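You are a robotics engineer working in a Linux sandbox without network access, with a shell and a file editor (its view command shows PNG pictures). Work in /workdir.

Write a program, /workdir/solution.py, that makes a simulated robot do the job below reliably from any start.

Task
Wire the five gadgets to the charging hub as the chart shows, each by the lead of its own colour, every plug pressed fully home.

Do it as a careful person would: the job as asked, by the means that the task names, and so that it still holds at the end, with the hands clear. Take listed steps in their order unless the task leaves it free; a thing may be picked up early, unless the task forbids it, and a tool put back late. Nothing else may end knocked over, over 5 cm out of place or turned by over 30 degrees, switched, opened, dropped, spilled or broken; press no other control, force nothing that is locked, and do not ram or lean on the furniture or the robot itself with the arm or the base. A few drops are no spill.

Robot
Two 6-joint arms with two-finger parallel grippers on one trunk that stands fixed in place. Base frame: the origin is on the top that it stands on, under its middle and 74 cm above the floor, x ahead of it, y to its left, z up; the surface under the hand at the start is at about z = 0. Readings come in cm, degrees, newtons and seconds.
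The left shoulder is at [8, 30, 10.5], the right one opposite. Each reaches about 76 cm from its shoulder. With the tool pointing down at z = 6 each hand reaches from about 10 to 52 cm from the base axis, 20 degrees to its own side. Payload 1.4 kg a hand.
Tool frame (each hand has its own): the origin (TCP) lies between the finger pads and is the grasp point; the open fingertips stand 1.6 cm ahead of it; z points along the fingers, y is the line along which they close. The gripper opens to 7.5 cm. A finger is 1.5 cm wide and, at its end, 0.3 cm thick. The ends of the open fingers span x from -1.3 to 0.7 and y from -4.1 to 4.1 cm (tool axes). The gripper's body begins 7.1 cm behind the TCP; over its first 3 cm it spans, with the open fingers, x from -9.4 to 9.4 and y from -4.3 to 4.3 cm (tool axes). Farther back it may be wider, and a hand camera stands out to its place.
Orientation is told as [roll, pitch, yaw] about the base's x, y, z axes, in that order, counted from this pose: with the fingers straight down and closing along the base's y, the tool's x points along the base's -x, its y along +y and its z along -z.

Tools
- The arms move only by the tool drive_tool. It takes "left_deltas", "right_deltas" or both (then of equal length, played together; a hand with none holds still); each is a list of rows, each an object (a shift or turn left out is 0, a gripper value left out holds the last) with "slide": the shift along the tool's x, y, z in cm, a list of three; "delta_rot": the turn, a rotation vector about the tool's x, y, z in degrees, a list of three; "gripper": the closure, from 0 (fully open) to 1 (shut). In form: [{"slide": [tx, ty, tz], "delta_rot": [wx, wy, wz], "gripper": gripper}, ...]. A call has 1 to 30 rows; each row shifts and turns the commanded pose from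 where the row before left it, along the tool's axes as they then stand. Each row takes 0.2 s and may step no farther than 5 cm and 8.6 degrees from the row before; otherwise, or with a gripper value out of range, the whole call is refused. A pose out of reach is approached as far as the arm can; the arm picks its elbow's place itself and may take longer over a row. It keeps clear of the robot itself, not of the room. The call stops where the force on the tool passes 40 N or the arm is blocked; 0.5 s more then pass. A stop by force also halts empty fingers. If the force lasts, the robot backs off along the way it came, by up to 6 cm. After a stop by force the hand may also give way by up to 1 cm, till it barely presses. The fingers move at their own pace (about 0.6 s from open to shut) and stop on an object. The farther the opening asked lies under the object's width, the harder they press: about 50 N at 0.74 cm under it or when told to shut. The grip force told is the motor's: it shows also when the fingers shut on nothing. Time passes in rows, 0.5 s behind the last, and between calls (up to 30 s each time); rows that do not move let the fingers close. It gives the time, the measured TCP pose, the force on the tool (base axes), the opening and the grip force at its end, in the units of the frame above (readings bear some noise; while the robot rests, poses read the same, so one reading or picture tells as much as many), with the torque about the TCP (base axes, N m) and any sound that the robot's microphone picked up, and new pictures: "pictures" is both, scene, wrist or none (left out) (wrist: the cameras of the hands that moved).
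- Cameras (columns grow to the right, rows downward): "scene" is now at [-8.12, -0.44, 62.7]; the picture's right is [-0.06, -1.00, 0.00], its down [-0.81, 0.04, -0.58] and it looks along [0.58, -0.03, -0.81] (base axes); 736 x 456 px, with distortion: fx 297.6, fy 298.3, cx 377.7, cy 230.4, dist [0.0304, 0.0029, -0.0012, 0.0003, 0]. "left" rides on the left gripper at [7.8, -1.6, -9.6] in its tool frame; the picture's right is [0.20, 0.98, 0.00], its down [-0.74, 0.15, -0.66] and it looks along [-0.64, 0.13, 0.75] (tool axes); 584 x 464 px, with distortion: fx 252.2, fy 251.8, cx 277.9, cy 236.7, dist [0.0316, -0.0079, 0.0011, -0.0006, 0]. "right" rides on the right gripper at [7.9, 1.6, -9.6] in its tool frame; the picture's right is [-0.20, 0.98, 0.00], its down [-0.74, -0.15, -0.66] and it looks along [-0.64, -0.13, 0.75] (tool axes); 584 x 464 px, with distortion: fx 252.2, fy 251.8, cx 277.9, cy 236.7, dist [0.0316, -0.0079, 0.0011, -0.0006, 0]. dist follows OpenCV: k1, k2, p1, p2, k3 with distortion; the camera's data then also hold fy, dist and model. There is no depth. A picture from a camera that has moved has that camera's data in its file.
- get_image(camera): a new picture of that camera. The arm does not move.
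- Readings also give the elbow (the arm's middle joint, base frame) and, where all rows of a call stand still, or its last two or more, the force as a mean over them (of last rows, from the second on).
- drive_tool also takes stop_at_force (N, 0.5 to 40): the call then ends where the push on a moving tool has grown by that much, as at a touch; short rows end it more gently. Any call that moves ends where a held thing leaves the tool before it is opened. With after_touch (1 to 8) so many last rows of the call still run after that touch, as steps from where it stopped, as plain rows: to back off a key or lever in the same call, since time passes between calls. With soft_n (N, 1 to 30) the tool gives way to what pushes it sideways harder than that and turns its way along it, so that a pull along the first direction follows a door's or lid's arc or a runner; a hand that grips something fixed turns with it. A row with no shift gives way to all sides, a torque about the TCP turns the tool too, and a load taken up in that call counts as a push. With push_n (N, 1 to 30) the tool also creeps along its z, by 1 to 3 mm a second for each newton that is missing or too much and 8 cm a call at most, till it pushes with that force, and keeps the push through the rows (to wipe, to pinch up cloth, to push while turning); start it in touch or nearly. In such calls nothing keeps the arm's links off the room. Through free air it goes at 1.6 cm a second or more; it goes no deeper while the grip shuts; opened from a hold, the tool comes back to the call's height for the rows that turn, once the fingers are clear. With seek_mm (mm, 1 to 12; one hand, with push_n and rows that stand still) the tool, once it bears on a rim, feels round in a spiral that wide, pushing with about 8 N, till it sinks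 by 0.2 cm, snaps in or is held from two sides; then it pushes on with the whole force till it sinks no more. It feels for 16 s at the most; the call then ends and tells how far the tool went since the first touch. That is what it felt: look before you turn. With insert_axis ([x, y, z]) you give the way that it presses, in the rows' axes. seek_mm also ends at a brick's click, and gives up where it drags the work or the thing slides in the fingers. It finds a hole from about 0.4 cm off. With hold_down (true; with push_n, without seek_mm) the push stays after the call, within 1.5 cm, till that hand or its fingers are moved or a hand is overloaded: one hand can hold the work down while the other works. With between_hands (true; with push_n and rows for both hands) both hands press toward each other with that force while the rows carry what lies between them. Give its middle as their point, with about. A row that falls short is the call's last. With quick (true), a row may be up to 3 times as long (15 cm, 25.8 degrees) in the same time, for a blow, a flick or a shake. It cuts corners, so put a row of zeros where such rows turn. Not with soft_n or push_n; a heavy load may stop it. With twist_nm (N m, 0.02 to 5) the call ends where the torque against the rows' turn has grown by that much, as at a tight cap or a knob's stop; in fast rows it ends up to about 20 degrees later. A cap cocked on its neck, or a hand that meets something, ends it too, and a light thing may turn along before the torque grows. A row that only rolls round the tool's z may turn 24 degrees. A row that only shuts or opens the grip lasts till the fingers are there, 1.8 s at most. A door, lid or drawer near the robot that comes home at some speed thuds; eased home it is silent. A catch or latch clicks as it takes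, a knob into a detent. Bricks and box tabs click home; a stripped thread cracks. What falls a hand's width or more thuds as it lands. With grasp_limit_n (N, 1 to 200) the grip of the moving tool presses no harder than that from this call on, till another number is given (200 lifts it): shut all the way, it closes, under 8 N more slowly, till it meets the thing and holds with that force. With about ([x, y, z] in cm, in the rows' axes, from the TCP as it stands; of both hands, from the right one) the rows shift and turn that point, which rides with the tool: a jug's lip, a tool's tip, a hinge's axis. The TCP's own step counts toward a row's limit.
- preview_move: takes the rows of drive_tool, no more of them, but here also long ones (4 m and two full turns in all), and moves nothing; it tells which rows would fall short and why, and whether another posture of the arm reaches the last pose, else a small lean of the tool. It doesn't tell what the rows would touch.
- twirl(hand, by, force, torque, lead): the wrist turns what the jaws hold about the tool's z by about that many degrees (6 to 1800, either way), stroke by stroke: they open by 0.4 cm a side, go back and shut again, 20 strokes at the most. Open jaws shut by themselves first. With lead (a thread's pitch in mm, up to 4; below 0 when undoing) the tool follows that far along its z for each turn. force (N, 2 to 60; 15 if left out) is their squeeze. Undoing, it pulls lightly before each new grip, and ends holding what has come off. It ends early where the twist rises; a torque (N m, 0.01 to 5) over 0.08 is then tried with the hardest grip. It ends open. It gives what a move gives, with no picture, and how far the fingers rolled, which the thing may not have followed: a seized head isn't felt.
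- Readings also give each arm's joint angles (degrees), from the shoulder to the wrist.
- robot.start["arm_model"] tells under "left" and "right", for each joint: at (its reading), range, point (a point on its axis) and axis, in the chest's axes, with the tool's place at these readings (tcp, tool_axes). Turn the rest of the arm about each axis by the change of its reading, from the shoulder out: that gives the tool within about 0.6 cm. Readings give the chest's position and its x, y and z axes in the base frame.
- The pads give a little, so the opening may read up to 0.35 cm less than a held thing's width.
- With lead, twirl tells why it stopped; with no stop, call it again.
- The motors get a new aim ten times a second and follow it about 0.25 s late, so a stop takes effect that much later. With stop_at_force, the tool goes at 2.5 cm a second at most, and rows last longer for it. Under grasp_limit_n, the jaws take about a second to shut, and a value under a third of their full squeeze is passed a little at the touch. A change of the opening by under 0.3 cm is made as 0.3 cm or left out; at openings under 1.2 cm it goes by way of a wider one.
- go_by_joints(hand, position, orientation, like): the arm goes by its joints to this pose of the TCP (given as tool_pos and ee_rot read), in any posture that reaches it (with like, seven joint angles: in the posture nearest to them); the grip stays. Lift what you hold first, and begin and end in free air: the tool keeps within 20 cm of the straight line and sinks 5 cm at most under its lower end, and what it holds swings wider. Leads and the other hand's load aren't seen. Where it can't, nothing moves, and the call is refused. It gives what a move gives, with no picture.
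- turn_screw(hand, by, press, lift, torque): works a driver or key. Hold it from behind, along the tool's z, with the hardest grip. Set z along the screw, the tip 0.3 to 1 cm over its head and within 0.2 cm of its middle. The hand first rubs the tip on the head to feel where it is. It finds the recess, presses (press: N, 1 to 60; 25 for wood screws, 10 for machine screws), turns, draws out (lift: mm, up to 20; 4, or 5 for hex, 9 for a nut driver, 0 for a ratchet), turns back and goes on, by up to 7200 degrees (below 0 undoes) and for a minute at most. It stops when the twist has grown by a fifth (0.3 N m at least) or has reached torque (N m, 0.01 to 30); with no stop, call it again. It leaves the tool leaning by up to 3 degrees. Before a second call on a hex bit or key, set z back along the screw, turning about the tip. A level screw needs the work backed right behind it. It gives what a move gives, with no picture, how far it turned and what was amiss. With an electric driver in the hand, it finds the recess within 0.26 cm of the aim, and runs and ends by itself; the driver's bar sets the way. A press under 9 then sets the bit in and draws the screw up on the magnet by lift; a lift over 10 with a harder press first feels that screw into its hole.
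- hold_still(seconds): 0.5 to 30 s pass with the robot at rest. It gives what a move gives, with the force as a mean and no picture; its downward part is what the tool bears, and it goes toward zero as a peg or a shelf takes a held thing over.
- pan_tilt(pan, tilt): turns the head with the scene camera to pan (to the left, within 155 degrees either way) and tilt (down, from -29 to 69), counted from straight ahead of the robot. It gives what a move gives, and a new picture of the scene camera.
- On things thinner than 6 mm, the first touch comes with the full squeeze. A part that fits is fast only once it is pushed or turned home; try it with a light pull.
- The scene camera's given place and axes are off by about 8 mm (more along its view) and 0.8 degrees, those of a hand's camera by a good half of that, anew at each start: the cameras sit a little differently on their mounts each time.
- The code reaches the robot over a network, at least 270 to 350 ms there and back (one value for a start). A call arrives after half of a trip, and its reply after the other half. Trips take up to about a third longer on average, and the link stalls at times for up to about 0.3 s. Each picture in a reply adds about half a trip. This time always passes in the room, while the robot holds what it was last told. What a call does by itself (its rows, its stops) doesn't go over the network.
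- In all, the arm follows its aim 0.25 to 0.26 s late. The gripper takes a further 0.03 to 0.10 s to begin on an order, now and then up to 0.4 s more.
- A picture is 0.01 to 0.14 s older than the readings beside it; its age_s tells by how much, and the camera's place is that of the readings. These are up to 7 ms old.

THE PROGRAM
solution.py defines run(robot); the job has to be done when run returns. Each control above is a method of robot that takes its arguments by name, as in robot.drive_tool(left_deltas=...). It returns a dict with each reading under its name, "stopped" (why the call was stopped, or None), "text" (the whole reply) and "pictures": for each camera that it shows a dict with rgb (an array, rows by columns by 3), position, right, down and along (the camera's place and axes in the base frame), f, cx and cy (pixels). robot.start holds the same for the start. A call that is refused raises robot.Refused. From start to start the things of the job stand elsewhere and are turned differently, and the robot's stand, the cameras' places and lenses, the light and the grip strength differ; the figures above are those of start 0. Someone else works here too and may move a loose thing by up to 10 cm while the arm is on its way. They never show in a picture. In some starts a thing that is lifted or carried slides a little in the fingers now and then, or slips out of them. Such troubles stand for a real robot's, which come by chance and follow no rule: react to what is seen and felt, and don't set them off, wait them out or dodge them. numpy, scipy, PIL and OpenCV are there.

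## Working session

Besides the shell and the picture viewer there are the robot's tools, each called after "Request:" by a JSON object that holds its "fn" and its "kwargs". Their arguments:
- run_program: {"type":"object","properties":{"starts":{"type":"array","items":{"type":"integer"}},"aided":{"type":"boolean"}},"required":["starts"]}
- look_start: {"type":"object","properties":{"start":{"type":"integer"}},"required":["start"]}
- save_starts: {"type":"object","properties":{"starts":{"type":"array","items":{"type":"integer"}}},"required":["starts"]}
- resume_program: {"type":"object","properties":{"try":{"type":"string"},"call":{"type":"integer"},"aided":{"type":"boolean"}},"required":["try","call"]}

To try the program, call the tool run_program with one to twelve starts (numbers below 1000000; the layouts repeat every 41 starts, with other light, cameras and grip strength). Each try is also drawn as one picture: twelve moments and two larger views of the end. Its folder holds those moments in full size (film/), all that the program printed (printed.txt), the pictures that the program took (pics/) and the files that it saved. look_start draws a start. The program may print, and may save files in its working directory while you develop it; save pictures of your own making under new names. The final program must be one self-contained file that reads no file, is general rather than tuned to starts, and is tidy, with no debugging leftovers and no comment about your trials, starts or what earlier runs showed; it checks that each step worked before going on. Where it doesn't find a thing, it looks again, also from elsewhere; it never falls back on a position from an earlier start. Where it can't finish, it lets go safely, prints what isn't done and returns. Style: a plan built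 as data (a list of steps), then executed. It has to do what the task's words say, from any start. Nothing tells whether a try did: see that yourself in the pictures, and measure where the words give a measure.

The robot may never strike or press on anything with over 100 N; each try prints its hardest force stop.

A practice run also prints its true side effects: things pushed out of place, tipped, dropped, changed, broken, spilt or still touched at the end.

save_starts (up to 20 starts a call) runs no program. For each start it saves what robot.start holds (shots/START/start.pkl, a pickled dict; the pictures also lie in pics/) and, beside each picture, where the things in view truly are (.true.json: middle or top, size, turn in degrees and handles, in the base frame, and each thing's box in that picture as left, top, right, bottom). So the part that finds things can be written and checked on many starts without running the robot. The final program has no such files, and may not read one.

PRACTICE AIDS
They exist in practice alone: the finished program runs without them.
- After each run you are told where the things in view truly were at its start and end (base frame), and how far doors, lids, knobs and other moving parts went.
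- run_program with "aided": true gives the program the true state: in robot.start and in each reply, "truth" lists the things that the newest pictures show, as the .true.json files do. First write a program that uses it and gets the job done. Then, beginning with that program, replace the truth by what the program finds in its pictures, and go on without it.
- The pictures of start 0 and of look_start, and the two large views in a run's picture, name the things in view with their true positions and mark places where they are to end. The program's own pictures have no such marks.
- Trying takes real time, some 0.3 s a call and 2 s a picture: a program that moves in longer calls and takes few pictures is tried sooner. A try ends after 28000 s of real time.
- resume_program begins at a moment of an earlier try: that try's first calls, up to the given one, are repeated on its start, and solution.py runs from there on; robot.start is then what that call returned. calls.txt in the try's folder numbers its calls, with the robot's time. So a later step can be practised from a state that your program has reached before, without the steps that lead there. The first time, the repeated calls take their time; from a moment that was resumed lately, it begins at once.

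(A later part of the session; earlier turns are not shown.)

```bash
cd /workdir && cat parts/p8b_plugs.py parts/p9_run.py
```

```text
# ---------------------------------------------------------------- plugging in

FIRM_TILT = 55  # a flatter hand presses harder for the same load on the wrist
FEEL = 2.5
WRIST_LAG = 27.0  # the robot takes an arm for blocked when a joint lags much more than this
SEARCH = ((0, 0), (0, 0), (0, -0.3), (0, 0.3), (0.3, 0), (-0.3, 0), (0, -0.6), (0, 0.6), (0, 0))


class Fitting:
    """A plug in the hand before its socket."""

    def __init__(self, station, arm, colour, end):
        self.station, self.arm, self.colour = station, arm, colour
        self.shape = plug_shape(colour, end)
        self.body, self.pose, self.socket = station.socket(colour, end)
        self.heading = self.pose[2]
        self.held = held_as_planned(self.shape, tilt_of(arm.pose[1]))
        self.bias = np.zeros(2)  # by how much the tip comes to rest beside its aim
        self.snaps_before = station.snaps

    @property
    def plug(self):
        position, axes = self.arm.pose
        return position + axes @ self.held[0], axes @ self.held[1]

    @property
    def tip(self):
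        """Where the metal tip is from the socket's mouth: inward, to the left and up."""
        place, axes = self.plug
        return (place + self.shape.tip * axes[:, 0] - self.socket) @ rz(self.heading)

    @property
    def snapped(self):
        return self.station.snaps > self.snaps_before

    @property
    def gives_way(self):
        """Whether the tip has gone deeper than the socket is, so that the gadget must be sliding."""
        return self.tip[0] > self.shape.tip + 1.2

    @property
    def lookout(self):
        return self.tool(self.shape.tip - STAND_OFF, (0, LOOK_RISE))

    def tool(self, depth, offset=(0, 0)):
        return facing(self.socket, self.heading, self.held, self.shape.tip - depth, *offset)

    def command(self, depth, offset, force):
        """The joint command that puts the tip there and pushes straight inward with this force."""
        q = self.arm.model.joints(*self.tool(depth, offset - self.bias))
        if q is None:
            raise Trouble(f"the {self.arm.hand} arm cannot reach the socket")
        return q + self.arm.middle_lead + self.arm.model.lead_for_force(q, force * along(self.heading), self.held[0])

    def check_grip(self):
        if abs(self.arm.opening + 0.1 - self.shape.width) > 0.25:
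            raise Trouble(f"the {self.colour} plug has slipped")

    def see_plug(self):
        self.check_grip()
        view, _ = self.arm.look()
        place, fit = find_held(view, colour_shares(view, self.socket - [10, 0, 0], 12), self.colour, self.shape, self.plug)
        if fit > 0.35:
            position, axes = self.arm.pose
            self.held = (place - position) @ axes, self.held[1]

    def see_socket(self, within):
        """Corrects the socket's place by the lettering round it; False if that is not seen so near its supposed place."""
        view, hidden = self.arm.look()
        place, axes = self.plug
        plugs = [place + block(-3.6, 0, self.shape.width, -0.6, 0.6) @ axes.T, *plugs_in(self.station)]
        shift, fit = find_face(view, hidden | covered(view, plugs, 1), self.body, self.pose)
        note("face", shift, round(float(fit), 2), self.tip)  #DEV
        if fit < 0.45 or np.hypot(*shift[1:]) > within:
            return False
        self.pose, self.socket = self.pose + shift * [1, 1, 0], self.socket + shift * [1, 1, 0]
        self.socket[2] = SOCKET_HEIGHT + shift[2]
        return True

    def touch(self):
        """Sets the tip on the face just above the socket, which tells how deep the plug sits in the fingers."""
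        self.arm.move(*self.tool(-1.5), step=1.5, look=True)
        self.see_socket(0.5)
        self.arm.move(*self.tool(-0.4, (0, 0.45)), step=0.8)
        self.arm.drive([self.command(0, np.array([0, 0.45]), FEEL)], step=0.5)
        for _ in range(3):
            if self.arm.exerted(along(self.heading), self.held[0]) > 0.6 * FEEL:
                break
            self.arm.drive([self.command(self.tip[0] + 0.2, np.array([0, 0.45]), FEEL)], step=0.5)
        self.arm.drive([self.command(self.tip[0], np.array([0, 0.55]), FEEL)], step=0.5, look=True)
        self.see_socket(0.4)
        note("touch", self.tip, self.arm.force)  #DEV
        if abs(self.tip[0]) > 1.3:
            raise Trouble(f"the {self.colour} plug does not meet the {self.body.name} where it should")
        self.held = self.held[0] - self.tip[0] * self.held[1][:, 0], self.held[1]

    def find_mouth(self):
        """Rubs the tip over the face in shrinking circles till it sinks in or no longer follows the circles' centre."""
        last_aim, last_tip = np.zeros(2), np.full(2, np.inf)
        for centre in np.array(SEARCH, float):
            circles = [centre + radius * along(60 * k)[:2] for k, radius in enumerate(np.linspace(0.9, 0.25, 24))]
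            self.arm.drive([self.command(0, offset, FEEL) for offset in (*circles, centre)], step=0)
            note("spiral", centre, self.bias, self.tip, self.arm.force)  #DEV
            caught = distance(centre - self.bias, last_aim) > 0.25 and distance(self.tip[1:], last_tip) < 0.08
            if self.tip[0] > 0.1 or caught:
                return
            last_aim, last_tip = centre - self.bias, self.tip[1:]
            self.bias += 0.8 * (self.tip[1:] - centre)

    def press(self):
        """Presses harder and harder, with a wiggle against jamming, till the plug snaps home."""
        per_newton = abs(self.arm.model.lead_for_force(self.arm.q, along(self.heading), self.held[0])).max()
        hardest = min((WRIST_LAG - 1) / per_newton, 28)
        centre, last = 0.5 * self.tip[1:], FEEL
        for force in (11, 17, hardest, hardest):
            depth = self.tip[0] + 0.02 * (force - last) + 0.1
            self.arm.drive([self.command(depth, centre + 0.5 * along(60 * k)[:2], min(last + 1.5 * k, force))
                            for k in range(12)] + [self.command(depth, centre, force)], step=0)
            note("press", round(force, 1), self.tip, self.arm.force, self.snapped)  #DEV
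            last = force
            if self.snapped or self.gives_way:
                break
        self.arm.drive([self.command(self.tip[0] - 0.025 * last, centre, FEEL)], step=2.0)
        note("eased", self.tip, self.arm.force)  #DEV

    def regrip(self):
        """Takes a plug that sticks in its socket anew, with a flatter hand and more of the fingers on it."""
        depth, offset = self.tip[0], self.tip[1:]
        self.arm.drive([self.command(depth, offset + self.bias, 0)], opening=self.shape.width + 0.8, still=2)
        axes = aim(0, FIRM_TILT)
        self.held = (np.array([1.75, 0, 0.9]) + axes @ FINGER_HEEL) @ axes, axes.T
        self.arm.settle(*self.tool(depth, offset), within=0.12, step=1.0)
        self.arm.grip(0)
        self.check_grip()

    def withdraw(self):
        self.arm.drive([self.command(0, self.tip[1:], -12 if self.tip[0] > 0.2 else 0), self.command(-2, np.zeros(2), 0)], step=1.5)
        self.arm.move(*self.tool(-STAND_OFF), step=1.5)

    def release(self):
        self.arm.drive([self.command(self.tip[0], self.tip[1:] + self.bias, 0)], opening=self.shape.width + 1.2, still=3)
        position, axes = self.arm.pose
        lifted = position + 3 * UP - 0.5 * along(self.heading), axes
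        self.arm.follow(self.arm.straight(lifted) + self.arm.straight((position + 7 * UP - 4 * along(self.heading), axes), lifted),
                        step=1.5)


def insert(station, arm, colour, end):
    fitting = Fitting(station, arm, colour, end)
    carry_plug(station, arm, fitting.lookout)
    if not fitting.see_socket(1.4):
        raise Trouble(f"the {fitting.body.name} is no longer where it was")
    arm.move(*viewpoint(arm, fitting.socket, fitting.heading, fitting.held), step=2.0, look=True)
    fitting.see_plug()
    with contextlib.suppress(Trouble):
        fitting.touch()
        fitting.find_mouth()
        fitting.press()
        if not (fitting.snapped or fitting.gives_way) and fitting.tip[0] > 0.2:
            fitting.regrip()
            fitting.press()
    if not fitting.snapped:
        fitting.withdraw()
        raise Trouble(f"the {colour} plug does not go into the {fitting.body.name}")
    station.plugged.append((colour, end))
    fitting.release()


def press_again(station, colour, end):
    """Takes a plug in its socket once more and presses it.  Gives False if it is not there."""
    station.survey()
    for arm in arms_for_socket(station, colour, end)[:1]:
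        fitting = Fitting(station, arm, colour, end)
        arm.travel(arm.model.joints(*fitting.lookout), station.room(), opening=fitting.shape.width + 1.2, look=True)
        fitting.see_socket(1.4)
        for rise in (2.5, 0):
            arm.settle(*fitting.tool(fitting.shape.tip - 0.4, (0, rise)), within=0.12, step=1.5)
        arm.grip(0)
        note("AGAIN", colour, end, arm.opening)  #DEV
        there = arm.opening > 0.8
        if there:
            with contextlib.suppress(Trouble):
                fitting.press()
        fitting.release()
        return there
    return True


def make_handy(station, colour, end, pose):
    """Shifts a plug toward where it can be taken from behind, by the gentlest means at hand.  Gives False if there is none."""
    if pose is None or was_missed(station, colour, pose):
        return tug(station, colour, end)
    return (relay(station, colour, end, pose, (0, 9, -9))
            or abs(pose[2]) > 100 and relay(station, colour, end, pose, (0, 9, -9), part_way=True)
            or tug(station, colour, end) or relay(station, colour, end, pose, (17, -17)))


def connect(station, colour, end):
    """Plugs one end of a lead into its socket; if need be, the plug is first laid where it can be taken from behind."""
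    lay_outs = 2 * ((colour, other_end(end)) not in station.plugged)
    for _ in range(6):
        survey_plugs(station)
        moved = end == "gadget" and not stands_at(station, colour, slots(station)[colour], 1.5)
        if moved or not arms_for_socket(station, colour, end):
            with contextlib.suppress(Trouble):
                stand_gadgets(station)
            station.let_go()
            survey_plugs(station)
        pose, arms = station.loose[colour].get(end), arms_for_socket(station, colour, end)
        if not arms:
            raise Trouble(f"no arm gets at the {end}'s socket for the {colour} lead")
        arms = [arm for arm in arms if pose is not None and can_take(arm, pose, plug_hold(), station.room(floor=-5), 4)]
        handy = arms and not was_missed(station, colour, pose)
        if pose is not None and lay_outs: note("STATE", colour, pose, bool(handy), round(float(crowding(station, colour, pose, BY_HANDLE, 2.0)), 2), would_kink(station, colour, end, pose), is_crossed(station, colour), station.loose[colour].get(other_end(end)))  #DEV
        if lay_outs and not (handy and (station.on_top == colour or lies_well(station, colour, end))) and lay_out(station, colour, end):
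            lay_outs -= 1
            continue
        if not handy and make_handy(station, colour, end, pose):
            continue
        if not arms:
            raise Trouble(f"no hand can get at the {colour} plug for the {end}")
        note("TAKE", colour, end, pose, arms[0].hand)  #DEV
        if take_plug(station, arms[0], colour, end, pose, plug_hold()):
            return insert(station, arms[0], colour, end)
        station.on_top = None
        plan = plan_relay(station, colour, end, pose, [(arms[0], plug_hold())], stretch=True)
        if lay_outs or not plan:
            station.misses.append((colour, pose))
            station.let_go()
        else:
            note("STRETCH", plan[3])  #DEV
            lay_down(station, colour, end, *plan)
    raise Trouble(f"the {colour} plug does not lie as it should")


def check_plugs(station):
    """Every plug that goes home snaps and every one that comes loose pops: as many as were plugged in must be home."""
    for plug in station.plugged[::-1]:
        if station.snaps - station.pops < len(station.plugged) and not press_again(station, *plug):
            station.plugged.remove(plug)
    if station.snaps - station.pops < len(station.plugged):
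        raise Trouble("a plug was heard to come loose and has not snapped back")


# ---------------------------------------------------------------- the plan

@dataclass(frozen=True)
class Step:
    title: str
    action: object
    arguments: tuple = ()


PREPARATION = [Step("fold the arms out of the way", Station.fold_arms),
               Step("find the hub", Station.find_hub),
               Step("read the chart", Station.read_chart),
               Step("calibrate the arms", Station.calibrate),
               Step("find the gadgets and the leads", survey_plugs)]
TIDYING = [Step("draw the leads off the gadgets", free_leads),
           Step("stand the gadgets against the rail", stand_gadgets)]
CLOSING = [Step("check that every plug is home", check_plugs),
           Step("take the hands clear", survey_plugs)]
ROUNDS = 3
TRIES = 2


def wiring_plan(station):
    """The plugging steps that are still to do: first for a lead that is begun, then for those nearest to the sockets.

    The gadget's plug lies on the sockets' side of its hairpin.  Taking it first opens the hairpin; the other would flip it over.
    """
    def rank(colour):
        return (not any((colour, end) in station.plugged for end in ENDS),
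                -max((pose[0] for pose in station.loose[colour].values()), default=0))

    return [Step(f"plug the {colour} lead into {target}", connect, (colour, end)) for colour in sorted(GADGETS, key=rank)
            for end, target in (("gadget", f"the {GADGETS[colour].name}"), ("hub", f"port {station.ports[colour]}"))
            if (colour, end) not in station.plugged]


def works(station, step):
    """Runs a step.  After trouble the hands let go and it is tried again."""
    for _ in range(TRIES):
        try:
            note("STEP", step.title)  #DEV
            step.action(station, *step.arguments)
            return True
        except Trouble as trouble:
            print(f"Could not {step.title}: {trouble}.")
            note("TROUBLE", trouble)  #DEV
            station.let_go()
    return False


def wire(station):
    """Runs the wiring plan, which is put in order anew after every step, and again for what is left.  Gives what stays undone."""
    for _ in range(ROUNDS):
        tried = []
        for step in TIDYING:
            works(station, step)
        while plan := [step for step in wiring_plan(station) if step not in tried]:
            works(station, plan[0])
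            tried.append(plan[0])
        undone = [step for step in CLOSING if not works(station, step)] + wiring_plan(station)
        if not undone:
            break
    return undone


def run(robot):
    station = Station(robot)
    if all(works(station, step) for step in PREPARATION):
        undone = [step.title for step in wire(station)]
    else:
        undone = ["wire the gadgets"]
    print("Not done: " + "; ".join(undone) if undone else "All five gadgets are wired to the hub.")
```

```bash
cd /workdir && sed -n 195,250p parts/p8a_leads.py; cat parts/p5_motion.py
```

```text
    position, axes = facing(socket, heading, (held[0], held[1] @ ry(-18)), STAND_OFF, 0, 0.5)
    return position + 4 * far * along(bearing(arm_base(arm.hand) - socket)), axes


def can_take(arm, pose, hold, room, slack=0):
    return arm.reaches([tool_at(pose + [0, 0, twist], hold, rise) for twist in {-slack, slack} for rise in (0, HOVER)],
                       room, 0.2, 3.0)


def arms_for_socket(station, colour, end):
    _, pose, socket = station.socket(colour, end)
    held = held_as_planned(plug_shape(colour, end))
    poses = [facing(socket, pose[2], held, gap, 0, rise) for gap, rise in ((0.5, 0), (STAND_OFF, 0), (STAND_OFF, LOOK_RISE))]
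    return [arm for arm in sorted(station.arms, key=lambda arm: distance(arm_base(arm.hand), socket))
            if arm.reaches(poses + [viewpoint(arm, socket, pose[2], held)], station.room(), -0.3, 2.0)]


def look_closely(station, arm, colour, shape, pose):
    """Checks with the hand's camera that a plug still lies there, and gives its pose more exactly."""
    view, hidden = arm.look()
    middle = placed(np.array([-BY_HANDLE, 0, 0]), pose)
    shares = colour_shares(view, middle, 14)
    found = find_plugs(view, shares, colour, shape, hidden | covered(view, fixed_solids(station, colour)),
                       (middle[0] - 4.5, middle[0] + 4.5), (middle[1] - 4.5, middle[1] + 4.5), 0.1, 3)
    note("close look", pose, [(np.round(s.pose - pose, 2).tolist(), round(float(s.quality), 2), round(float(s.breadth), 2)) for s in found])  #DEV
    found = [sighting for sighting in found if sighting.quality > 0.3 and distance(sighting.middle, middle) < 1.5]
    for sighting in found:
        if abs(wrap(sighting.pose[2] - pose[2])) < 25:
            # The hand's slanting view is sure across its line of sight; along it, the head's steep one is better.
            sight_line = along(bearing(middle - view.position))
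            return sighting.pose - 0.75 * np.clip((sighting.pose - pose) @ sight_line, -0.8, 0.8) * sight_line
    if found and not station.second_look:
        station.second_look = colour, found[0]
        raise Trouble(f"the {colour} plug points another way than it seemed")
    handle = covered(view, [placed(plug_solids(shape)[0], pose)]) & ~hidden
    note("  colour there", handle.sum(), shares[colour][handle].mean() if handle.any() else None)  #DEV
    if handle.sum() > 50 and shares[colour][handle].mean() < 0.2:
        raise Trouble(f"the {colour} plug is no longer where it was")
    return pose


def was_missed(station, colour, pose):
    return any(name == colour and distance(place, pose) < 0.8 for name, place in station.misses)


def pinch(arm, pose, hold, width):
    """Sets the fingertips on the table on either side of something so wide and shuts them."""
    arm.settle(*tool_at(pose, hold, 1.6), within=0.12, step=2.0)
    arm.move(*tool_at(pose, hold, -0.25), push=(0 * UP, FINGER_HEEL), step=0.7)
    if abs(hold[1][2, 1]) > 0.05:  # a leaning hand stands on one finger and has to sink as it closes
        arm.move(*tool_at(pose, hold, -0.6), push=(0 * UP, FINGER_HEEL), opening=width + 0.4, still=3)
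    arm.station.second_look = None
    note("down", arm.pose[0] - tool_at(pose, hold)[0], arm.force)  #DEV
    arm.grip(0)
    note("width", arm.opening, width)  #DEV


# ---------------------------------------------------------------- moving the arms

PARKED = np.array([0, -35, 70, 28, 0, 0.0])  # reared up, out of the head camera's way
READY = np.array([0, -20, 85, 70, 0, 0.0])
OPENING = 7.5
FRICTION = np.array([0.42, 0.6, 0.7, 0.62, 0.55, 0.52])  # the lead that a joint needs to move at all
LINK_RADII = (4.0, 4.8, 3.6, 4.0)
# The hand as balls (x, y, z, radius) in the tool's axes; a finger's y counts outward from its pad.
FINGER = np.array([(0.7, 0.1, 1.6, 0), (-1.3, 0.1, 1.6, 0), (-2.2, 0.4, -0.5, 0), (-3.6, 0.6, -2.6, 0), (-6, 0.8, -4.8, 0),
                   (0.7, 0, -1.5, 0), (0.7, 1.6, -1.7, 0), (0.7, 3.2, -5, 0), (-3, 3, -6, 0)])
PALM = np.array([(x, y, z, 0) for x in (-9.4, -6, -2.7, 0.6) for y in (-4.3, -1.5, 1.5, 4.3) for z in (-7.1, -10)]
                + [(-4.4, 0, -12, 3.3), (-4.4, 0, -15.5, 3.3), (3.5, 0, -12, 1.2)])
BALL = np.array([v / np.linalg.norm(v) for v in itertools.product((-1, 0, 1), repeat=3) if any(v)])
TRUNK = (0, 0, 0, 4.5, 4.5, 70)
ARM_BASES = [(x, 30 * side, 0, *size) for side in (1, -1) for x, *size in ((7, 6, 6, 15.5), (6, 5.3, 11.5, 6))]


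@dataclass(frozen=True)
class Room:
    """What a moving arm has to keep clear of."""
    boxes: tuple  # (x, y, heading, half depth, half width, height), standing on the table
    wall: float
    floor: float = 0.0
    load: tuple = ()  # balls in the tool's axes for what the hand holds

    @staticmethod
    def gaps(balls, boxes):
        boxes = np.array(boxes, float)
        offset = balls[:, None, :2] - boxes[:, :2]
        cosine, sine = np.cos(np.radians(boxes[:, 2])), np.sin(np.radians(boxes[:, 2]))
        beyond = np.stack([abs(offset[..., 0] * cosine + offset[..., 1] * sine) - boxes[:, 3],
                           abs(offset[..., 1] * cosine - offset[..., 0] * sine) - boxes[:, 4],
                           balls[:, None, 2] - boxes[:, 5]])
        return np.linalg.norm(np.maximum(beyond, 0), axis=0) + np.minimum(beyond.max(0), 0) - balls[:, 3:]

    def clearance(self, arm, q, opening):
        corners, axes = arm.model.links(q)
        hand = np.vstack([(FINGER + [0, opening / 2, 0, 0]) * [1, side, 1, 1] for side in (1, -1)]
                         + [PALM, [*arm.model.mount[0], 1.8], *self.load])
        hand[:, :3] = corners[-1] + (hand[:, :3] + TCP_FROM_WRIST) @ axes.T
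        links = np.vstack([np.c_[np.linspace(a, b, count), np.full(count, radius)]
                           for a, b, radius, count in zip(corners, corners[1:], LINK_RADII, (6, 2, 7, 3))])
        outward = np.cross(corners[-1] - corners[-2], along(q[0] + 90)) / WRIST
        balls = np.vstack([hand, links[3:], [*corners[-1] + 5.3 * outward, 3.8]])  # the last is the wrist's motor
        own_arm = np.linalg.norm(hand[:, None, :3] - links[:5, :3], axis=2) - hand[:, 3:] - links[:5, 3]
        body = min(self.gaps(balls, [TRUNK]).min(), self.gaps(hand, ARM_BASES).min(), own_arm.min()) - arm.shyness
        return min(self.gaps(balls, self.boxes).min(), body,
                   (self.wall - balls[:, 1] - balls[:, 3]).min(), (balls[:, 2] - balls[:, 3]).min() - self.floor)


def box_round(body, pose, grow=0.0):
    return (*pose, body.depth / 2 + grow, body.width / 2 + grow, body.height + grow)


def joint_line(start, goal, step=3.0):
    count = int(abs(goal - start).max() / step) + 1
    return [start + (goal - start) * k / count for k in range(1, count + 1)]


class Arm:
    """One arm.  Its soft joints trail the command, so it is told a learned lead beyond each goal."""

    def __init__(self, station, hand):
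        self.station, self.hand = station, hand
        self.model = ArmModel(hand, station.reply)
        self.told = self.q
        self.lead = {1: FRICTION.copy(), -1: -FRICTION}
        self.parked = False
        self.shyness = 0.0  # a further gap to the robot's body, which grows whenever the robot balks at a move
        self.rest_height = 0.0  # the height of the TCP at which what it holds stands on the table

    @property
    def q(self):
        return read_joints(self.station.reply, self.hand)

    @property
    def pose(self):
        return self.model.tool(self.q)

    @property
    def opening(self):
        return self.station.reply[self.hand + "_width"]

    @property
    def force(self):
        return np.array(self.station.reply[self.hand + "_wrist_force"])

    @property
    def middle_lead(self):
        return (self.lead[1] + self.lead[-1]) / 2

    def solids(self, q, opening):
        """Convex solids that cover the arm in a picture."""
        corners, axes = self.model.links(q)
        tcp = corners[-1] + axes @ TCP_FROM_WRIST
        hand = [(FINGER[:, :3] + [0, opening / 2, 0]) * [1, side, 1] for side in (1, -1)] + [block(-9.4, 0.9, 9.4, -10, -5.6)]
        return [tcp + part @ axes.T for part in hand] + [
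            np.vstack([a + radius * BALL, b + radius * BALL])
            for a, b, radius in zip([corners[0] * [1, 1, 0], *corners], [*corners, tcp - 13 * axes[:, 2]], (6, *LINK_RADII, 4))]

    def row(self, start, goal):
        """The row that leads from one joint command to another, and its size in cm."""
        (position, axes), (new_position, new_axes) = forward(self.hand, start), forward(self.hand, goal)
        slide, twist = axes.T @ (new_position - position), turn_vector(axes.T @ new_axes)
        return {"slide": slide.tolist(), "delta_rot": twist.tolist()}, max(np.linalg.norm(slide), np.linalg.norm(twist) / 1.72)

    def rows_through(self, commands, step):
        """Rows of at most this step (or, for 0, one a command) through these joint commands, and the command after each."""
        fine = [self.told]
        for command in commands:
            single = not step and self.row(fine[-1], command)[1] < 4.95
            fine += [command] if single else joint_line(fine[-1], command, 0.3 * min(step, 3) or 2.5)
        rows, last = [], fine[0]
        for q, ahead in zip(fine[1:], [*fine[2:], None]):
            if ahead is None or self.row(last, ahead)[1] > step:
                rows.append((self.row(last, q)[0], q))
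                last = q
        return rows

    def drive(self, commands, step=4.5, opening=None, still=0, look=False):
        """Plays joint commands."""
        rows = self.rows_through(commands, step)
        rows += [({}, rows[-1][1] if rows else self.told)] * max(still + look, not rows)
        if opening is not None:
            rows[0] = {**rows[0][0], "gripper": float(np.clip(1 - opening / OPENING, 0, 1))}, rows[0][1]
        while rows:
            batch, rows = rows[:30], rows[30:]
            reply = self.station.call("drive_tool", **{self.hand + "_deltas": [row for row, _ in batch]},
                                      pictures="wrist" if look and not rows else "none")
            self.told = batch[-1][1]
            note(self.hand[0], len(batch), np.round(self.pose[0], 2), np.round(self.told - self.q, 1), self.force, self.opening)  #DEV
            if reply["stopped"] or "as far as the arm can" in reply["text"]:
                for arm in self.station.arms:
                    arm.told = arm.q
                self.shyness += 0.8 * ("meet the robot's body" in reply["text"] and self.shyness < 2)
                raise Trouble(f"the {self.hand} arm stopped: {reply['stopped'] or 'it fell short'}")

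    def grip(self, opening):
        self.drive([], opening=opening)
        self.rest_height = self.pose[0][2]

    def look(self):
        """What the hand's camera shows now, and the pixels that the hand itself hides."""
        pictures = self.station.reply.get("pictures") or {}
        if self.hand not in pictures:
            pictures = self.station.robot.get_image(camera=self.hand)["pictures"]
        view = View(pictures[self.hand], self.model.camera(self.q))
        return view, covered(view, self.solids(self.q, self.opening)[:3], 3)

    def follow(self, path, push=None, **options):
        """Goes along a path of joint readings, with the lead that each joint's way of moving needs.

        The push is a force that the tool is to exert meanwhile, and the point of the tool where it acts.
        """
        commands, last, way = [], self.q, np.zeros(6)
        for q in path:
            way = np.where(abs(q - last) > 0.06, np.sign(q - last), way)
            last = np.where(abs(q - last) > 0.06, q, last)
            commands.append(q + self.lead[1] * (1 + way) / 2 + self.lead[-1] * (1 - way) / 2
                            + (self.model.lead_for_force(q, *push) if push else 0))
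        self.drive(commands, **options)
        if not push:
            surprise = np.clip(path[-1] - self.q, -0.6, 0.6)
            for sign in (1, -1):
                self.lead[sign] = np.clip(self.lead[sign] + surprise * np.where(way == sign, 0.7, 0.3), -2.5, 2.5)

    def exerted(self, direction, point):
        """The force along a direction that the joints' lag behind their command stands for."""
        unit = self.model.lead_for_force(self.q, direction, point)
        return (self.told - self.q - self.middle_lead) @ unit / (unit @ unit)

    def straight(self, goal, start=None, step=1.0):
        """The joint path of a straight move to a pose, or None if it leaves the arm's reach."""
        start = start or self.pose
        twist = turn_vector(start[1].T @ goal[1])
        count = int(max(np.linalg.norm(goal[0] - start[0]), np.linalg.norm(twist) / 3) / step) + 1
        path = [self.model.joints(start[0] + (goal[0] - start[0]) * k / count, start[1] @ turn(twist * k / count))
                for k in range(1, count + 1)]
        path = [q for k, q in enumerate(path, 1) if q is not None or 2 < k or k == count]  # it may begin at a joint's limit
        return None if any(q is None for q in path) else path

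    def move(self, position, axes=None, **options):
        path = self.straight((position, self.pose[1] if axes is None else axes))
        if path is None:
            raise Trouble(f"the {self.hand} arm cannot reach that far")
        self.follow(path, **options)

    def settle(self, position, axes, within=0.08, **options):
        """Moves to a pose and corrects what the friction leaves."""
        for _ in range(3):
            self.move(position, axes, **options)
            if np.linalg.norm(self.pose[0] - position) < within:
                break

    def is_clear(self, path, room, margin, opening=None):
        opening = self.opening if opening is None else opening
        return path is not None and all(room.clearance(self, q, opening) > margin for q in path[::-1])

    def route(self, start, goal, room, opening):
        """A joint path that keeps clear of the room: direct, by way of raised poses, or by a detour."""
        margin = min(1.5, *(room.clearance(self, q, opening) - 0.2 for q in (start, goal)))

        def raised(q):
            position, axes = self.model.tool(q)
            lifts = [self.model.joints(position + rise * UP, axes) for rise in (14, 8, 4)]
            return [[]] + [[lift] for lift in lifts if lift is not None][:1] + [[np.r_[q[0], READY[1:]]]]

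        chance = np.random.default_rng(0)
        detours = ([chance.uniform([-70, -35, 60, 30, -30, -60], [70, 20, 120, 80, 30, 60])] for _ in range(60))
        for stops in itertools.chain((a + b for a in raised(start) for b in raised(goal)), detours):
            stops = [start, *stops, goal]
            path = [q for a, b in zip(stops, stops[1:]) for q in joint_line(a, b)]
            if self.is_clear(path, room, margin, opening):
                return path
        raise Trouble(f"the {self.hand} arm has no free way")

    def level_route(self, start, goal, room, opening, rises):
        """A path of straight moves that keeps what the hand holds level and low, or None."""
        ends = [self.model.joints(*pose) for pose in (start, goal)]
        if any(q is None for q in ends):
            return None
        margin = min(0.6, *(room.clearance(self, q, opening) - 0.15 for q in ends))
        asides = [np.array([x, y, 0.0]) for x, y in ((0, 0), (-4, 0), (-9, 0), (-15, 0), (7, 0), (0, 7), (0, -7))]
        ways = [[start, (start[0] + a + rise * UP, start[1]), (goal[0] + b + rise * UP, goal[1]), goal]
                for rise in rises for a in asides for b in asides[:4]]
        for stops in sorted(ways, key=lambda way: sum(np.linalg.norm(b[0] - a[0]) for a, b in zip(way, way[1:]))):
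            legs = [self.straight(b, a) for a, b in zip(stops, stops[1:])]
            if all(self.is_clear(leg, room, margin, opening) for leg in legs):
                return sum(legs, [])
        return None

    def reaches(self, poses, room, margin, opening):
        joints = [self.model.joints(*pose) for pose in poses]
        return all(q is not None for q in joints) and self.is_clear(joints, room, margin, opening)

    def travel(self, goal, room, opening=None, **options):
        """Goes to these joint readings through free air."""
        if goal is None:
            raise Trouble(f"the {self.hand} arm cannot reach that far")
        self.station.other(self).park(room)
        if self.parked:
            self.parked = False
            self.drive([READY])
        self.follow(self.route(self.q, goal, room, max(self.opening, opening or 0)), opening=opening, **options)

    def let_go(self, room):
        position, axes = self.pose
        if self.station.reply[self.hand + "_gripper_force"] > 5:
            with contextlib.suppress(Trouble):
                self.move(position * [1, 1, 0] + self.rest_height * UP, axes, step=1.0)
        self.grip(min(self.opening + 1.6, OPENING))
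        position, axes = self.pose
        margin = min(0, room.clearance(self, self.q, self.opening)) - 0.1
        for shift in (7 * UP, -9 * axes[:, 2], 2 * UP - 6 * along(0)):
            path = self.straight((position + shift, axes))
            if self.is_clear(path, room, margin):
                with contextlib.suppress(Trouble):
                    return self.follow(path, step=2.0)

    def fold(self):
        """Goes from near READY to PARKED.  The move by joints leaves the command exactly known again."""
        position, axes = forward(self.hand, READY)
        orientation = Rotation.from_matrix(axes @ DOWN).as_euler("xyz", degrees=True)
        self.station.call("go_by_joints", hand=self.hand, position=position.tolist(), orientation=orientation.tolist())
        self.told = READY
        self.drive([PARKED])
        self.parked = True

    def park(self, room):
        if not self.parked:
            self.drive(self.route(self.q, READY, room, self.opening))
            self.fold()
```

```bash
cd /workdir && cat parts/p6_station.py parts/p7_gadgets.py
```

```text
# ---------------------------------------------------------------- the robot and what it knows

# Calibration poses: (swing from the hub's bearing, reach, height, heading against the swing, tilt).
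TOUR = [(0, 26, 27, 0, 30), (-25, 32, 23, 35, 28), (0, 38, 23, 0, 22), (20, 33, 23, -35, 28), (10, 26, 20, -15, 35),
        (18, 24, 11, -45, 38), (0, 23, 9, 0, 42), (0, 23, 14, 0, 12), (-22, 24, 11, 45, 38), (-12, 28, 21, -15, 35),
        (8, 30, 31, 15, 48)]


class Station:
    def __init__(self, robot):
        self.robot, self.reply = robot, robot.start
        self.arms = [Arm(self, hand) for hand in SIDE]
        self.head = HeadModel()
        self.snaps, self.pops = 0, 0  # how often a plug was heard to go home and to come loose
        self.hub, self.wall, self.ports = None, None, None
        self.gadgets = {}  # colour -> pose
        self.measured = set()  # the gadgets whose pose was read off their lettering
        self.pushes = dict.fromkeys(GADGETS, 0)  # how often each was pushed against the rail
        self.plugged = []  # (colour, end), where the end is "hub" or "gadget"
        self.identified = {}  # colour -> (end, place) of a plug that the fingers have told from the other by its width
        self.misses = []  # (colour, place) where the fingers failed to take a plug or a cord
        self.on_top = None  # the lead that was laid out last
        self.second_look = None  # (colour, sighting) of a plug that, from close by, lay otherwise than the head saw it
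        self.loose = {}  # colour -> end -> pose of the plugs that lie on the table
        self.scene = None

    def call(self, name, **arguments):
        try:
            self.reply = getattr(self.robot, name)(**arguments)
        except self.robot.Refused as refusal:
            raise Trouble(f"the robot refused {name}: {refusal}") from refusal
        heard = " ".join(re.findall(r"heard: (.*)", self.reply["text"]))
        self.snaps, self.pops = self.snaps + heard.count("snap"), self.pops + heard.count("pop")
        return self.reply

    def other(self, arm):
        return self.arms[arm is self.arms[0]]

    def room(self, without=(), grow=0.0, **options):
        """The obstacles as they stand now, but for the gadgets of these colours."""
        rail = rail_x(self.hub)
        boxes = [box_round(HUB, self.hub, grow),
                 (rail + 0.5, self.hub[1], 0, 0.5 + grow, 50, RAIL_HEIGHT + grow),
                 (rail + 29, self.hub[1], 0, 5, 150, 100)]
        boxes += [(rail + front + 10, self.hub[1] - 4, 0, 10 + grow, 23 + grow, top) for front, top in ((4, 14), (9, 24), (14, 42))]
        boxes += [box_round(GADGETS[colour], pose, grow) for colour, pose in self.gadgets.items() if colour not in without]
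        return Room(tuple(boxes), self.wall - grow, **options)

    def head_view(self, pan, tilt):
        picture = self.call("pan_tilt", pan=float(pan), tilt=float(tilt))["pictures"]["scene"]
        return View(picture, self.head.camera(picture))

    def pan_to_hub(self):
        return bearing([self.hub[0] - 4, self.hub[1] - 4])

    def fold_arms(self):
        """Lifts both hands straight out from between the things and parks them."""
        for arm in self.arms:
            arm.drive([arm.q + [0, -20, 5, 0, 0, 0], READY])
            arm.fold()

    def find_hub(self):
        for pan in (self.reply["head pan, tilt"][0], 15, 45, -15):
            view = self.head_view(pan, 55)
            shares = colour_shares(view, view.on_level(view.lens[:2, 2], 0)[0], 30)
            self.hub = find_body(view, evidence(shares, "dark"), HUB, (35, 60), (-25, 65))
            if self.hub is not None:
                shift, fit = face_shift([(view, np.zeros(view.rgb.shape[:2], bool))], HUB_TOP, self.hub, 7, 7)
                self.hub += shift * (fit > 0.5)
                self.wall = find_wall(view, shares, self.hub)
                return
        raise Trouble("the hub is nowhere to be seen")

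    def read_chart(self):
        for swing, tilt in ((0, 30), (-12, 22), (12, 35)):
            view = self.head_view(self.pan_to_hub() + swing, tilt)
            self.ports = read_chart(view, colour_shares(view, self.hub, 30), self.hub)
            if self.ports:
                return
        raise Trouble("the chart cannot be read")

    def look_round(self, swing=0, tilt=55):
        """A head view, the pixels that the robot hides in it, and its colours."""
        view = self.head_view(self.pan_to_hub() + swing, tilt)
        robot = [drum(4.5, 0, 25), *(solid for arm in self.arms for solid in arm.solids(arm.q, arm.opening))]
        return view, covered(view, robot, 1), colour_shares(view, self.hub - [15, 0, 0], 25)

    def survey(self):
        """Parks the arms and finds the gadgets with the head camera."""
        for arm in self.arms:
            arm.park(self.room())
        snap(self)  #DEV
        for swing, tilt in ((0, 55), (-20, 48), (20, 48)):
            self.scene = view, hidden, shares = self.look_round(swing, tilt)
            found = {colour: find_gadget(view, shares, colour, self.hub) for colour in GADGETS}
            if all(pose is not None for pose in found.values()):
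                break
        self.gadgets.update({colour: pose for colour, pose in found.items() if pose is not None})
        if len(self.gadgets) < len(GADGETS):
            raise Trouble("a gadget is nowhere to be seen")
        self.measured = set()
        for colour, pose in self.gadgets.items():
            nearer = [placed(solid, place) for other, place in self.gadgets.items() if place[0] < pose[0] - 4
                      for solid in GADGETS[other].solids]
            pose, fit = locate(view, hidden | covered(view, nearer), GADGETS[colour], pose)
            note("  gadget", colour, pose, round(fit, 2), self.gadgets[colour] - pose)  #DEV
            if fit > 0.45:
                self.gadgets[colour] = pose
                self.measured.add(colour)

    def calibrate(self):
        """Shows each hand's camera the scene from many postures and fits the arms' errors to the pictures."""
        self.survey()
        room = self.room(grow=2.5, floor=2.5)
        pictures = [self.head_view(self.pan_to_hub() + swing, tilt).picture for swing, tilt in ((-20, 57), (0, 35), (15, 55))]
        shots = [(self.head, picture, picture) for picture in pictures]
        for arm in self.arms:
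            toward = np.clip(bearing(self.hub - arm_base(arm.hand)), -48, 48)
            for swing, reach, height, heading, tilt in TOUR:
                place = arm_base(arm.hand) * [1, 1, 0] + reach * along(toward + swing)
                goals = [arm.model.joints(place + (height + rise) * UP, aim(toward + swing + heading, tilt))
                         for rise in (0, 5, 10)]
                goals = [q for q in goals if q is not None and room.clearance(arm, q, OPENING) > 1.5]
                if goals:
                    arm.travel(goals[0], room, look=True)
                    shots.append((arm.model, arm.q, arm.look()[0].picture))
            arm.park(room)
        agreeing = calibrate(shots)
        note("calibrated", agreeing, *(m.errors for m in (self.head, *(a.model for a in self.arms))))  #DEV
        for arm in self.arms:
            if sum(count > 40 for count, shot in zip(agreeing, shots) if shot[0] is arm.model) < 5:
                raise Trouble(f"too few pictures of the {arm.hand} hand agree")
        views = [View(picture, model.camera(at)) for model, at, picture in shots]
        looks = [(view, np.zeros(view.rgb.shape[:2], bool)) for view in views if view.position[2] > 22]
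        shift, fit = face_shift(looks, HUB_TOP, self.hub, 7, 7)
        note("hub", self.hub + shift, shift, fit)  #DEV
        if fit < 0.25:
            raise Trouble("the hub's lettering cannot be made out")
        self.hub, self.wall = self.hub + shift, self.wall + shift[1]

    def let_go(self):
        """Sets down whatever a hand holds and lifts the hand clear."""
        for arm in self.arms:
            if not arm.parked and self.hub is not None:
                with contextlib.suppress(Trouble):
                    arm.let_go(self.room(floor=-5))

    def socket(self, colour, end):
        """The body that takes this end of a lead, its pose, and the socket's place."""
        if end == "hub":
            body, pose, offset = HUB, self.hub, PORT_OFFSETS[self.ports[colour]]
        else:
            body, pose, offset = GADGETS[colour], self.gadgets[colour], 0
        return body, pose, placed(np.array([-body.depth / 2, offset, SOCKET_HEIGHT]), pose)


# ---------------------------------------------------------------- standing the gadgets against the rail

# From the hub outward on either side: each gadget, and how far from the hub's middle it may stand.
ROWS = {1: (("blue", 20.0), ("red", 30.5)), -1: (("white", 21.0), ("yellow", 30.5), ("green", 40.5))}
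# How each may be taken: the thickness between the fingers, the height of the TCP, the hand's headings and its tilts.
FROM_ABOVE = (90, -90), (0, 15, 30, 42)
FROM_ROUND = (0, 15, -15, 30, -30, 45, -45, 60, -60, 75, -75, 90, -90), (65,)
HOLDS = {"red": [(6.0, 6.4, *FROM_ABOVE)],
         "white": [(6.5, 8.9, *FROM_ABOVE)],
         "blue": [(5.5, 12.9, (0,), (65, 50)), (0.7, 13.3, *FROM_ABOVE)],  # its handle, by the ends or by the sides
         "yellow": [(6.2, 7.4, *FROM_ROUND)],
         "green": [(6.6, 7.4, *FROM_ROUND)]}
FARTHEST_SOCKET = 73.4  # to the side
LIFT = 1.8
PUSH_TILT = 45
FINGER_FRONT = np.array([-1.3, 0, 1.6])
FINGER_HEEL = np.array([0.7, 0, 1.6])


def face_middle(body, pose):
    return placed(np.array([-body.depth / 2, 0, 0]), pose)


def squared_y(body, pose):
    """Where a gadget comes to stand when a push on its face has turned it square."""
    return 0.7 * face_middle(body, pose)[1] + 0.3 * pose[1]


def slots(station):
    """A place at the rail for each gadget: within reach of its lead and of an arm, and as near as can be to where it stands."""
    places = {}
    for side, row in ROWS.items():
        edge = HUB.width / 2 + HUB_TAB
        too_far = max(side * station.hub[1] + row[-1][1] - FARTHEST_SOCKET, 0)
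        for colour, farthest in row:
            body = GADGETS[colour]
            out = side * (squared_y(body, station.gadgets[colour]) - station.hub[1])
            out = max(min(out, farthest - too_far), edge + 0.7 + body.width / 2)
            places[colour] = np.array([rail_x(station.hub) - body.depth / 2, station.hub[1] + side * out, 0])
            edge = out + body.width / 2
    return places


def stands_at(station, colour, slot, leeway=1.0):
    """Whether a gadget stands in its slot.  Once it has been pushed there, that counts for more than the head's measure."""
    leeway += 0.6 * min(station.pushes[colour], 2)
    return (abs(station.gadgets[colour] - slot) < leeway * np.array([0.5, 0.8, 2.5])).all()


def outline_points(body, pose, heights=(0, 5.8)):
    corners = body_hull(body, pose)[[0, 2, 6, 4]]
    return np.vstack([np.linspace(a, b, 5, endpoint=False) + z * UP
                      for a, b in zip(corners, np.roll(corners, -1, 0)) for z in heights])


def room_for(station, colour, pose):
    """The gap that a gadget would have to the other gadgets and the hub at this pose."""
    points = outline_points(GADGETS[colour], pose)
    hub = (*station.hub, HUB.depth / 2, HUB.width / 2 + HUB_TAB + 0.2, HUB.height)
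    return Room.gaps(np.c_[points, np.zeros(len(points))], (hub, *station.room(without=[colour]).boxes[2:])).min()


def tool_at(pose, hold, rise=0.0):
    """The tool's pose for a hold, which is given in the frame of a thing at this pose."""
    return placed(hold[0], pose) + rise * UP, rz(pose[2]) @ hold[1]


def drawn_back(pose, by):
    return pose[0] - by * pose[1][:, 2], pose[1]


def gadget_holds(colour):
    for thickness, height, headings, tilts in HOLDS[colour]:
        for tilt, heading in itertools.product(tilts, headings):
            yield (height * UP - (0.008 if colour == "blue" else 0.015) * tilt * along(heading), aim(heading, tilt)), thickness


def way_out(arm, pose, room, opening):
    """The nearest pose, back from a grip and maybe with the wrist eased, at which the open hand is clear of the room."""
    for by, ease in itertools.product((5, 7, 9, 11), (0, 10, 20)):
        place, axes = drawn_back(pose, by)
        clear = place, turn(-ease * along(bearing(place - arm_base(arm.hand)) + 90)) @ axes
        if arm.reaches([clear], room, 0.8, opening):
            return clear
    return None


def plan_carry(station, colour, goal):
    """How a gadget can be carried to a goal: the arm, the hold, its thickness, the first and last pose and the path.  Or None."""
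    pose, body, room = station.gadgets[colour], GADGETS[colour], station.room(without=[colour])
    for (hold, thickness), arm in itertools.product(gadget_holds(colour), station.arms):
        opening = min(OPENING, thickness + 3)
        if not arm.reaches([drawn_back(tool_at(place, hold), by) for place in (pose, goal) for by in (0, 3)], room, 0.3, opening):
            continue
        ends = [way_out(arm, tool_at(place, hold), replace(room, boxes=(*room.boxes, box_round(body, place))), opening)
                for place in (pose, goal)]
        if all(ends):
            points = (outline_points(body, (0, 0, 0), (0, 5.8, min(body.height, 12))) - hold[0]) @ hold[1]
            loaded = replace(room, load=tuple(np.c_[points, np.zeros(len(points))]))
            path = arm.level_route(tool_at(pose, hold, LIFT), tool_at(goal, hold, LIFT), loaded, thickness, (0, RAIL_HEIGHT))
            if path:
                return arm, hold, thickness, *ends, path
    return None


def check_gadget(station, arm, colour):
    """Makes sure with the hand's camera that a gadget still stands there; gives its place as seen."""
    pose = station.gadgets[colour]
    view, hidden = arm.look()
    others = [(HUB, station.hub), *((GADGETS[name], place) for name, place in station.gadgets.items())]
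    nearer = [body_hull(body, place) for body, place in others if distance(place, view.position) < distance(pose, view.position) - 3]
    hidden = hidden | covered(view, nearer + [rail_solid(station.hub)] * bool(pose[0] > rail_x(station.hub)))
    values = evidence(colour_shares(view, pose, 20), colour) * ~hidden
    outline, solids = Outline(view, values), GADGETS[colour].solids
    if colour == "white" and view.position[2] > 14:  # in the shade, a white side takes on the table's colour
        solids = [np.maximum(solid, [-np.inf, -np.inf, solid[:, 2].max() - 0.5]) for solid in solids]
    seen = (covered(view, [placed(solid, pose) for solid in solids]) & ~hidden).sum() + 1
    place, share = best_fit(lambda p: sum(outline.total(placed(solid, (*p, pose[2]))) for solid in solids) / seen
                            - 0.05 * distance(p, pose) ** 2, pose[:2], (0.7, 0.7))
    note("check_gadget", colour, place - pose[:2], round(share, 2), seen)  #DEV
    if seen > 500 and (share < 0.25 or distance(place, pose) > 1.8):
        raise Trouble(f"the {GADGETS[colour].name} is no longer where it was")
    return np.array([*place, pose[2]])


def carry_gadget(station, colour, goal, arm, hold, thickness, before, after, path):
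    pose, opening = station.gadgets[colour], min(OPENING, thickness + 3)
    taken = tool_at(pose, hold)
    arm.travel(arm.model.joints(*before), station.room(), opening=opening, look=True)
    seen = check_gadget(station, arm, colour)
    if colour not in station.measured:
        across = taken[1][:, 1]
        taken = taken[0] + across * ((seen - pose) @ across), taken[1]
    arm.settle(*drawn_back(taken, 3), within=0.15, step=1.5)
    arm.move(*taken, step=1.0)
    arm.grip(0)
    note("gadget width", arm.opening, arm.pose[0] - taken[0])  #DEV
    if abs(arm.opening - thickness) > 0.6:
        raise Trouble(f"the {GADGETS[colour].name} was missed")
    middle = (5 * UP - hold[0]) @ hold[1]
    weight = 3.0
    for _ in range(3):
        arm.move(taken[0] + LIFT * UP, taken[1], push=(weight * UP, middle), step=1.0)
        weight = np.clip(arm.exerted(UP, middle), 0, 14)
        note("weight", weight, arm.pose[0] - taken[0])  #DEV
    arm.follow(path, push=(weight * UP, middle), step=1.5)
    if arm.opening < thickness - 0.6:
        raise Trouble(f"the {GADGETS[colour].name} has slipped")
    put = tool_at(goal, hold)
    arm.move(*put, push=(0 * UP, middle), step=0.6)
    arm.grip(opening)
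    station.gadgets[colour], station.pushes[colour] = goal, 0
    arm.move(*drawn_back(put, 3), step=1.5)
    arm.move(*after, step=2.0)


def pushing_pose(x, y, rise=0.0):
    """The tool's pose with the front of its fingertips at this place."""
    axes = aim(0, PUSH_TILT)
    return np.array([x, y, 2.7 + rise]) - axes @ FINGER_FRONT, axes


def plan_push(station, colour, slot, leeway):
    """An arm that can push a gadget straight back into its slot, and the place to begin at, or None."""
    pose, body = station.gadgets[colour], GADGETS[colour]
    if abs(squared_y(body, pose) - slot[1]) > 0.4 * leeway ** 2 or abs(pose[2]) > 18 * leeway or pose[0] > slot[0] + 1:
        return None
    if min(room_for(station, colour, place) for place in np.linspace(pose, slot, 6)) < -0.3 * leeway ** 2:
        return None
    start = np.array([body_hull(body, pose)[:, 0].min() - 2, face_middle(body, pose)[1]])
    poses = [pushing_pose(*start - [1, 0], 5), *(pushing_pose(*place) for place in np.linspace(start, face_middle(body, slot)[:2], 4))]
    for arm in sorted(station.arms, key=lambda arm: distance(arm_base(arm.hand), slot)):
        if arm.reaches(poses, station.room(without=[colour]), 0.1, 4.5):
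            return arm, start
    return None


def push_gadget(station, colour, slot, arm, start):
    """Pushes a gadget with two fingertips till its back lies flat against the rail."""
    body = GADGETS[colour]
    x, y, _ = face_middle(body, slot)
    arm.travel(arm.model.joints(*pushing_pose(*start - [1, 0], 5)), station.room(), opening=min(body.width - 2.8, 6.5), look=True)
    check_gadget(station, arm, colour)
    arm.move(*pushing_pose(*start))
    arm.move(*pushing_pose(x, y), push=(0 * UP, FINGER_FRONT), step=0.7)
    arm.move(*pushing_pose(x, y), push=(9 * along(0), FINGER_FRONT), step=0.5, still=1)
    note("pushed", arm.pose[0] - pushing_pose(x, y)[0], arm.exerted(along(0), FINGER_FRONT))  #DEV
    station.gadgets[colour] = slot
    station.pushes[colour] += 1
    arm.follow(arm.straight(pushing_pose(x - 4, y, 1)) + [arm.model.joints(*pushing_pose(x - 5, y, 4))])


def astray(station, places):
    return [colour for colour, place in places.items()
            if (colour, "gadget") not in station.plugged and not stands_at(station, colour, place)]


def next_push(station, places, leeway=1.0):
    """A gadget that can be pushed into its slot, the slot and the plan.  Or None."""
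    for colour in astray(station, places):
        plan = plan_push(station, colour, places[colour], leeway)
        if plan:
            return colour, places[colour], *plan
    return None


def next_carry(station, places):
    """A gadget that can be set down before its slot, the nearer the better, that goal and the plan.  Or None."""
    for gap, colour in itertools.product((1.0, 4.0, 11.0, 15.0), astray(station, places)):
        pose, goal = station.gadgets[colour], places[colour] - [gap, 0, 0]
        in_line = abs(squared_y(GADGETS[colour], pose) - goal[1]) < 0.4 and abs(pose[2]) < 4
        if room_for(station, colour, goal) > 0.2 and not (in_line and goal[0] - 5 < pose[0] < places[colour][0] + 1):
            plan = plan_carry(station, colour, goal)
            if plan:
                return colour, goal, *plan
    return None


def stand_gadgets(station):
    """Stands every gadget square against the rail, so that the rail takes the push of its plug."""
    clearings, moves = 0, dict.fromkeys(GADGETS, 0)
    while max(moves.values()) < 6:
        survey_plugs(station)
        places = slots(station)
        note("slots", places)  #DEV
        if not astray(station, places):
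            return
        push = next_push(station, places)
        carry = None if push else next_carry(station, places)
        if carry:
            colour, goal = carry[:2]
            if clearings < 4 and clear_way(station, [box_round(GADGETS[colour], place) for place in (goal, places[colour])]):
                clearings += 1
                continue
            note("CARRY", colour, station.gadgets[colour], goal, carry[2].hand, carry[3][1][:, 2])  #DEV
            carry_gadget(station, *carry)
            moves[colour] += 1
        push = push or next_push(station, places, 1.0 if carry else 2.2)
        if not (push or carry):
            break
        while push:
            note("PUSH", push[0], station.gadgets[push[0]], push[1], push[2].hand)  #DEV
            push_gadget(station, *push)
            moves[push[0]] += 1
            push = next_push(station, places)
    raise Trouble("the gadgets do not stand against the rail")
```

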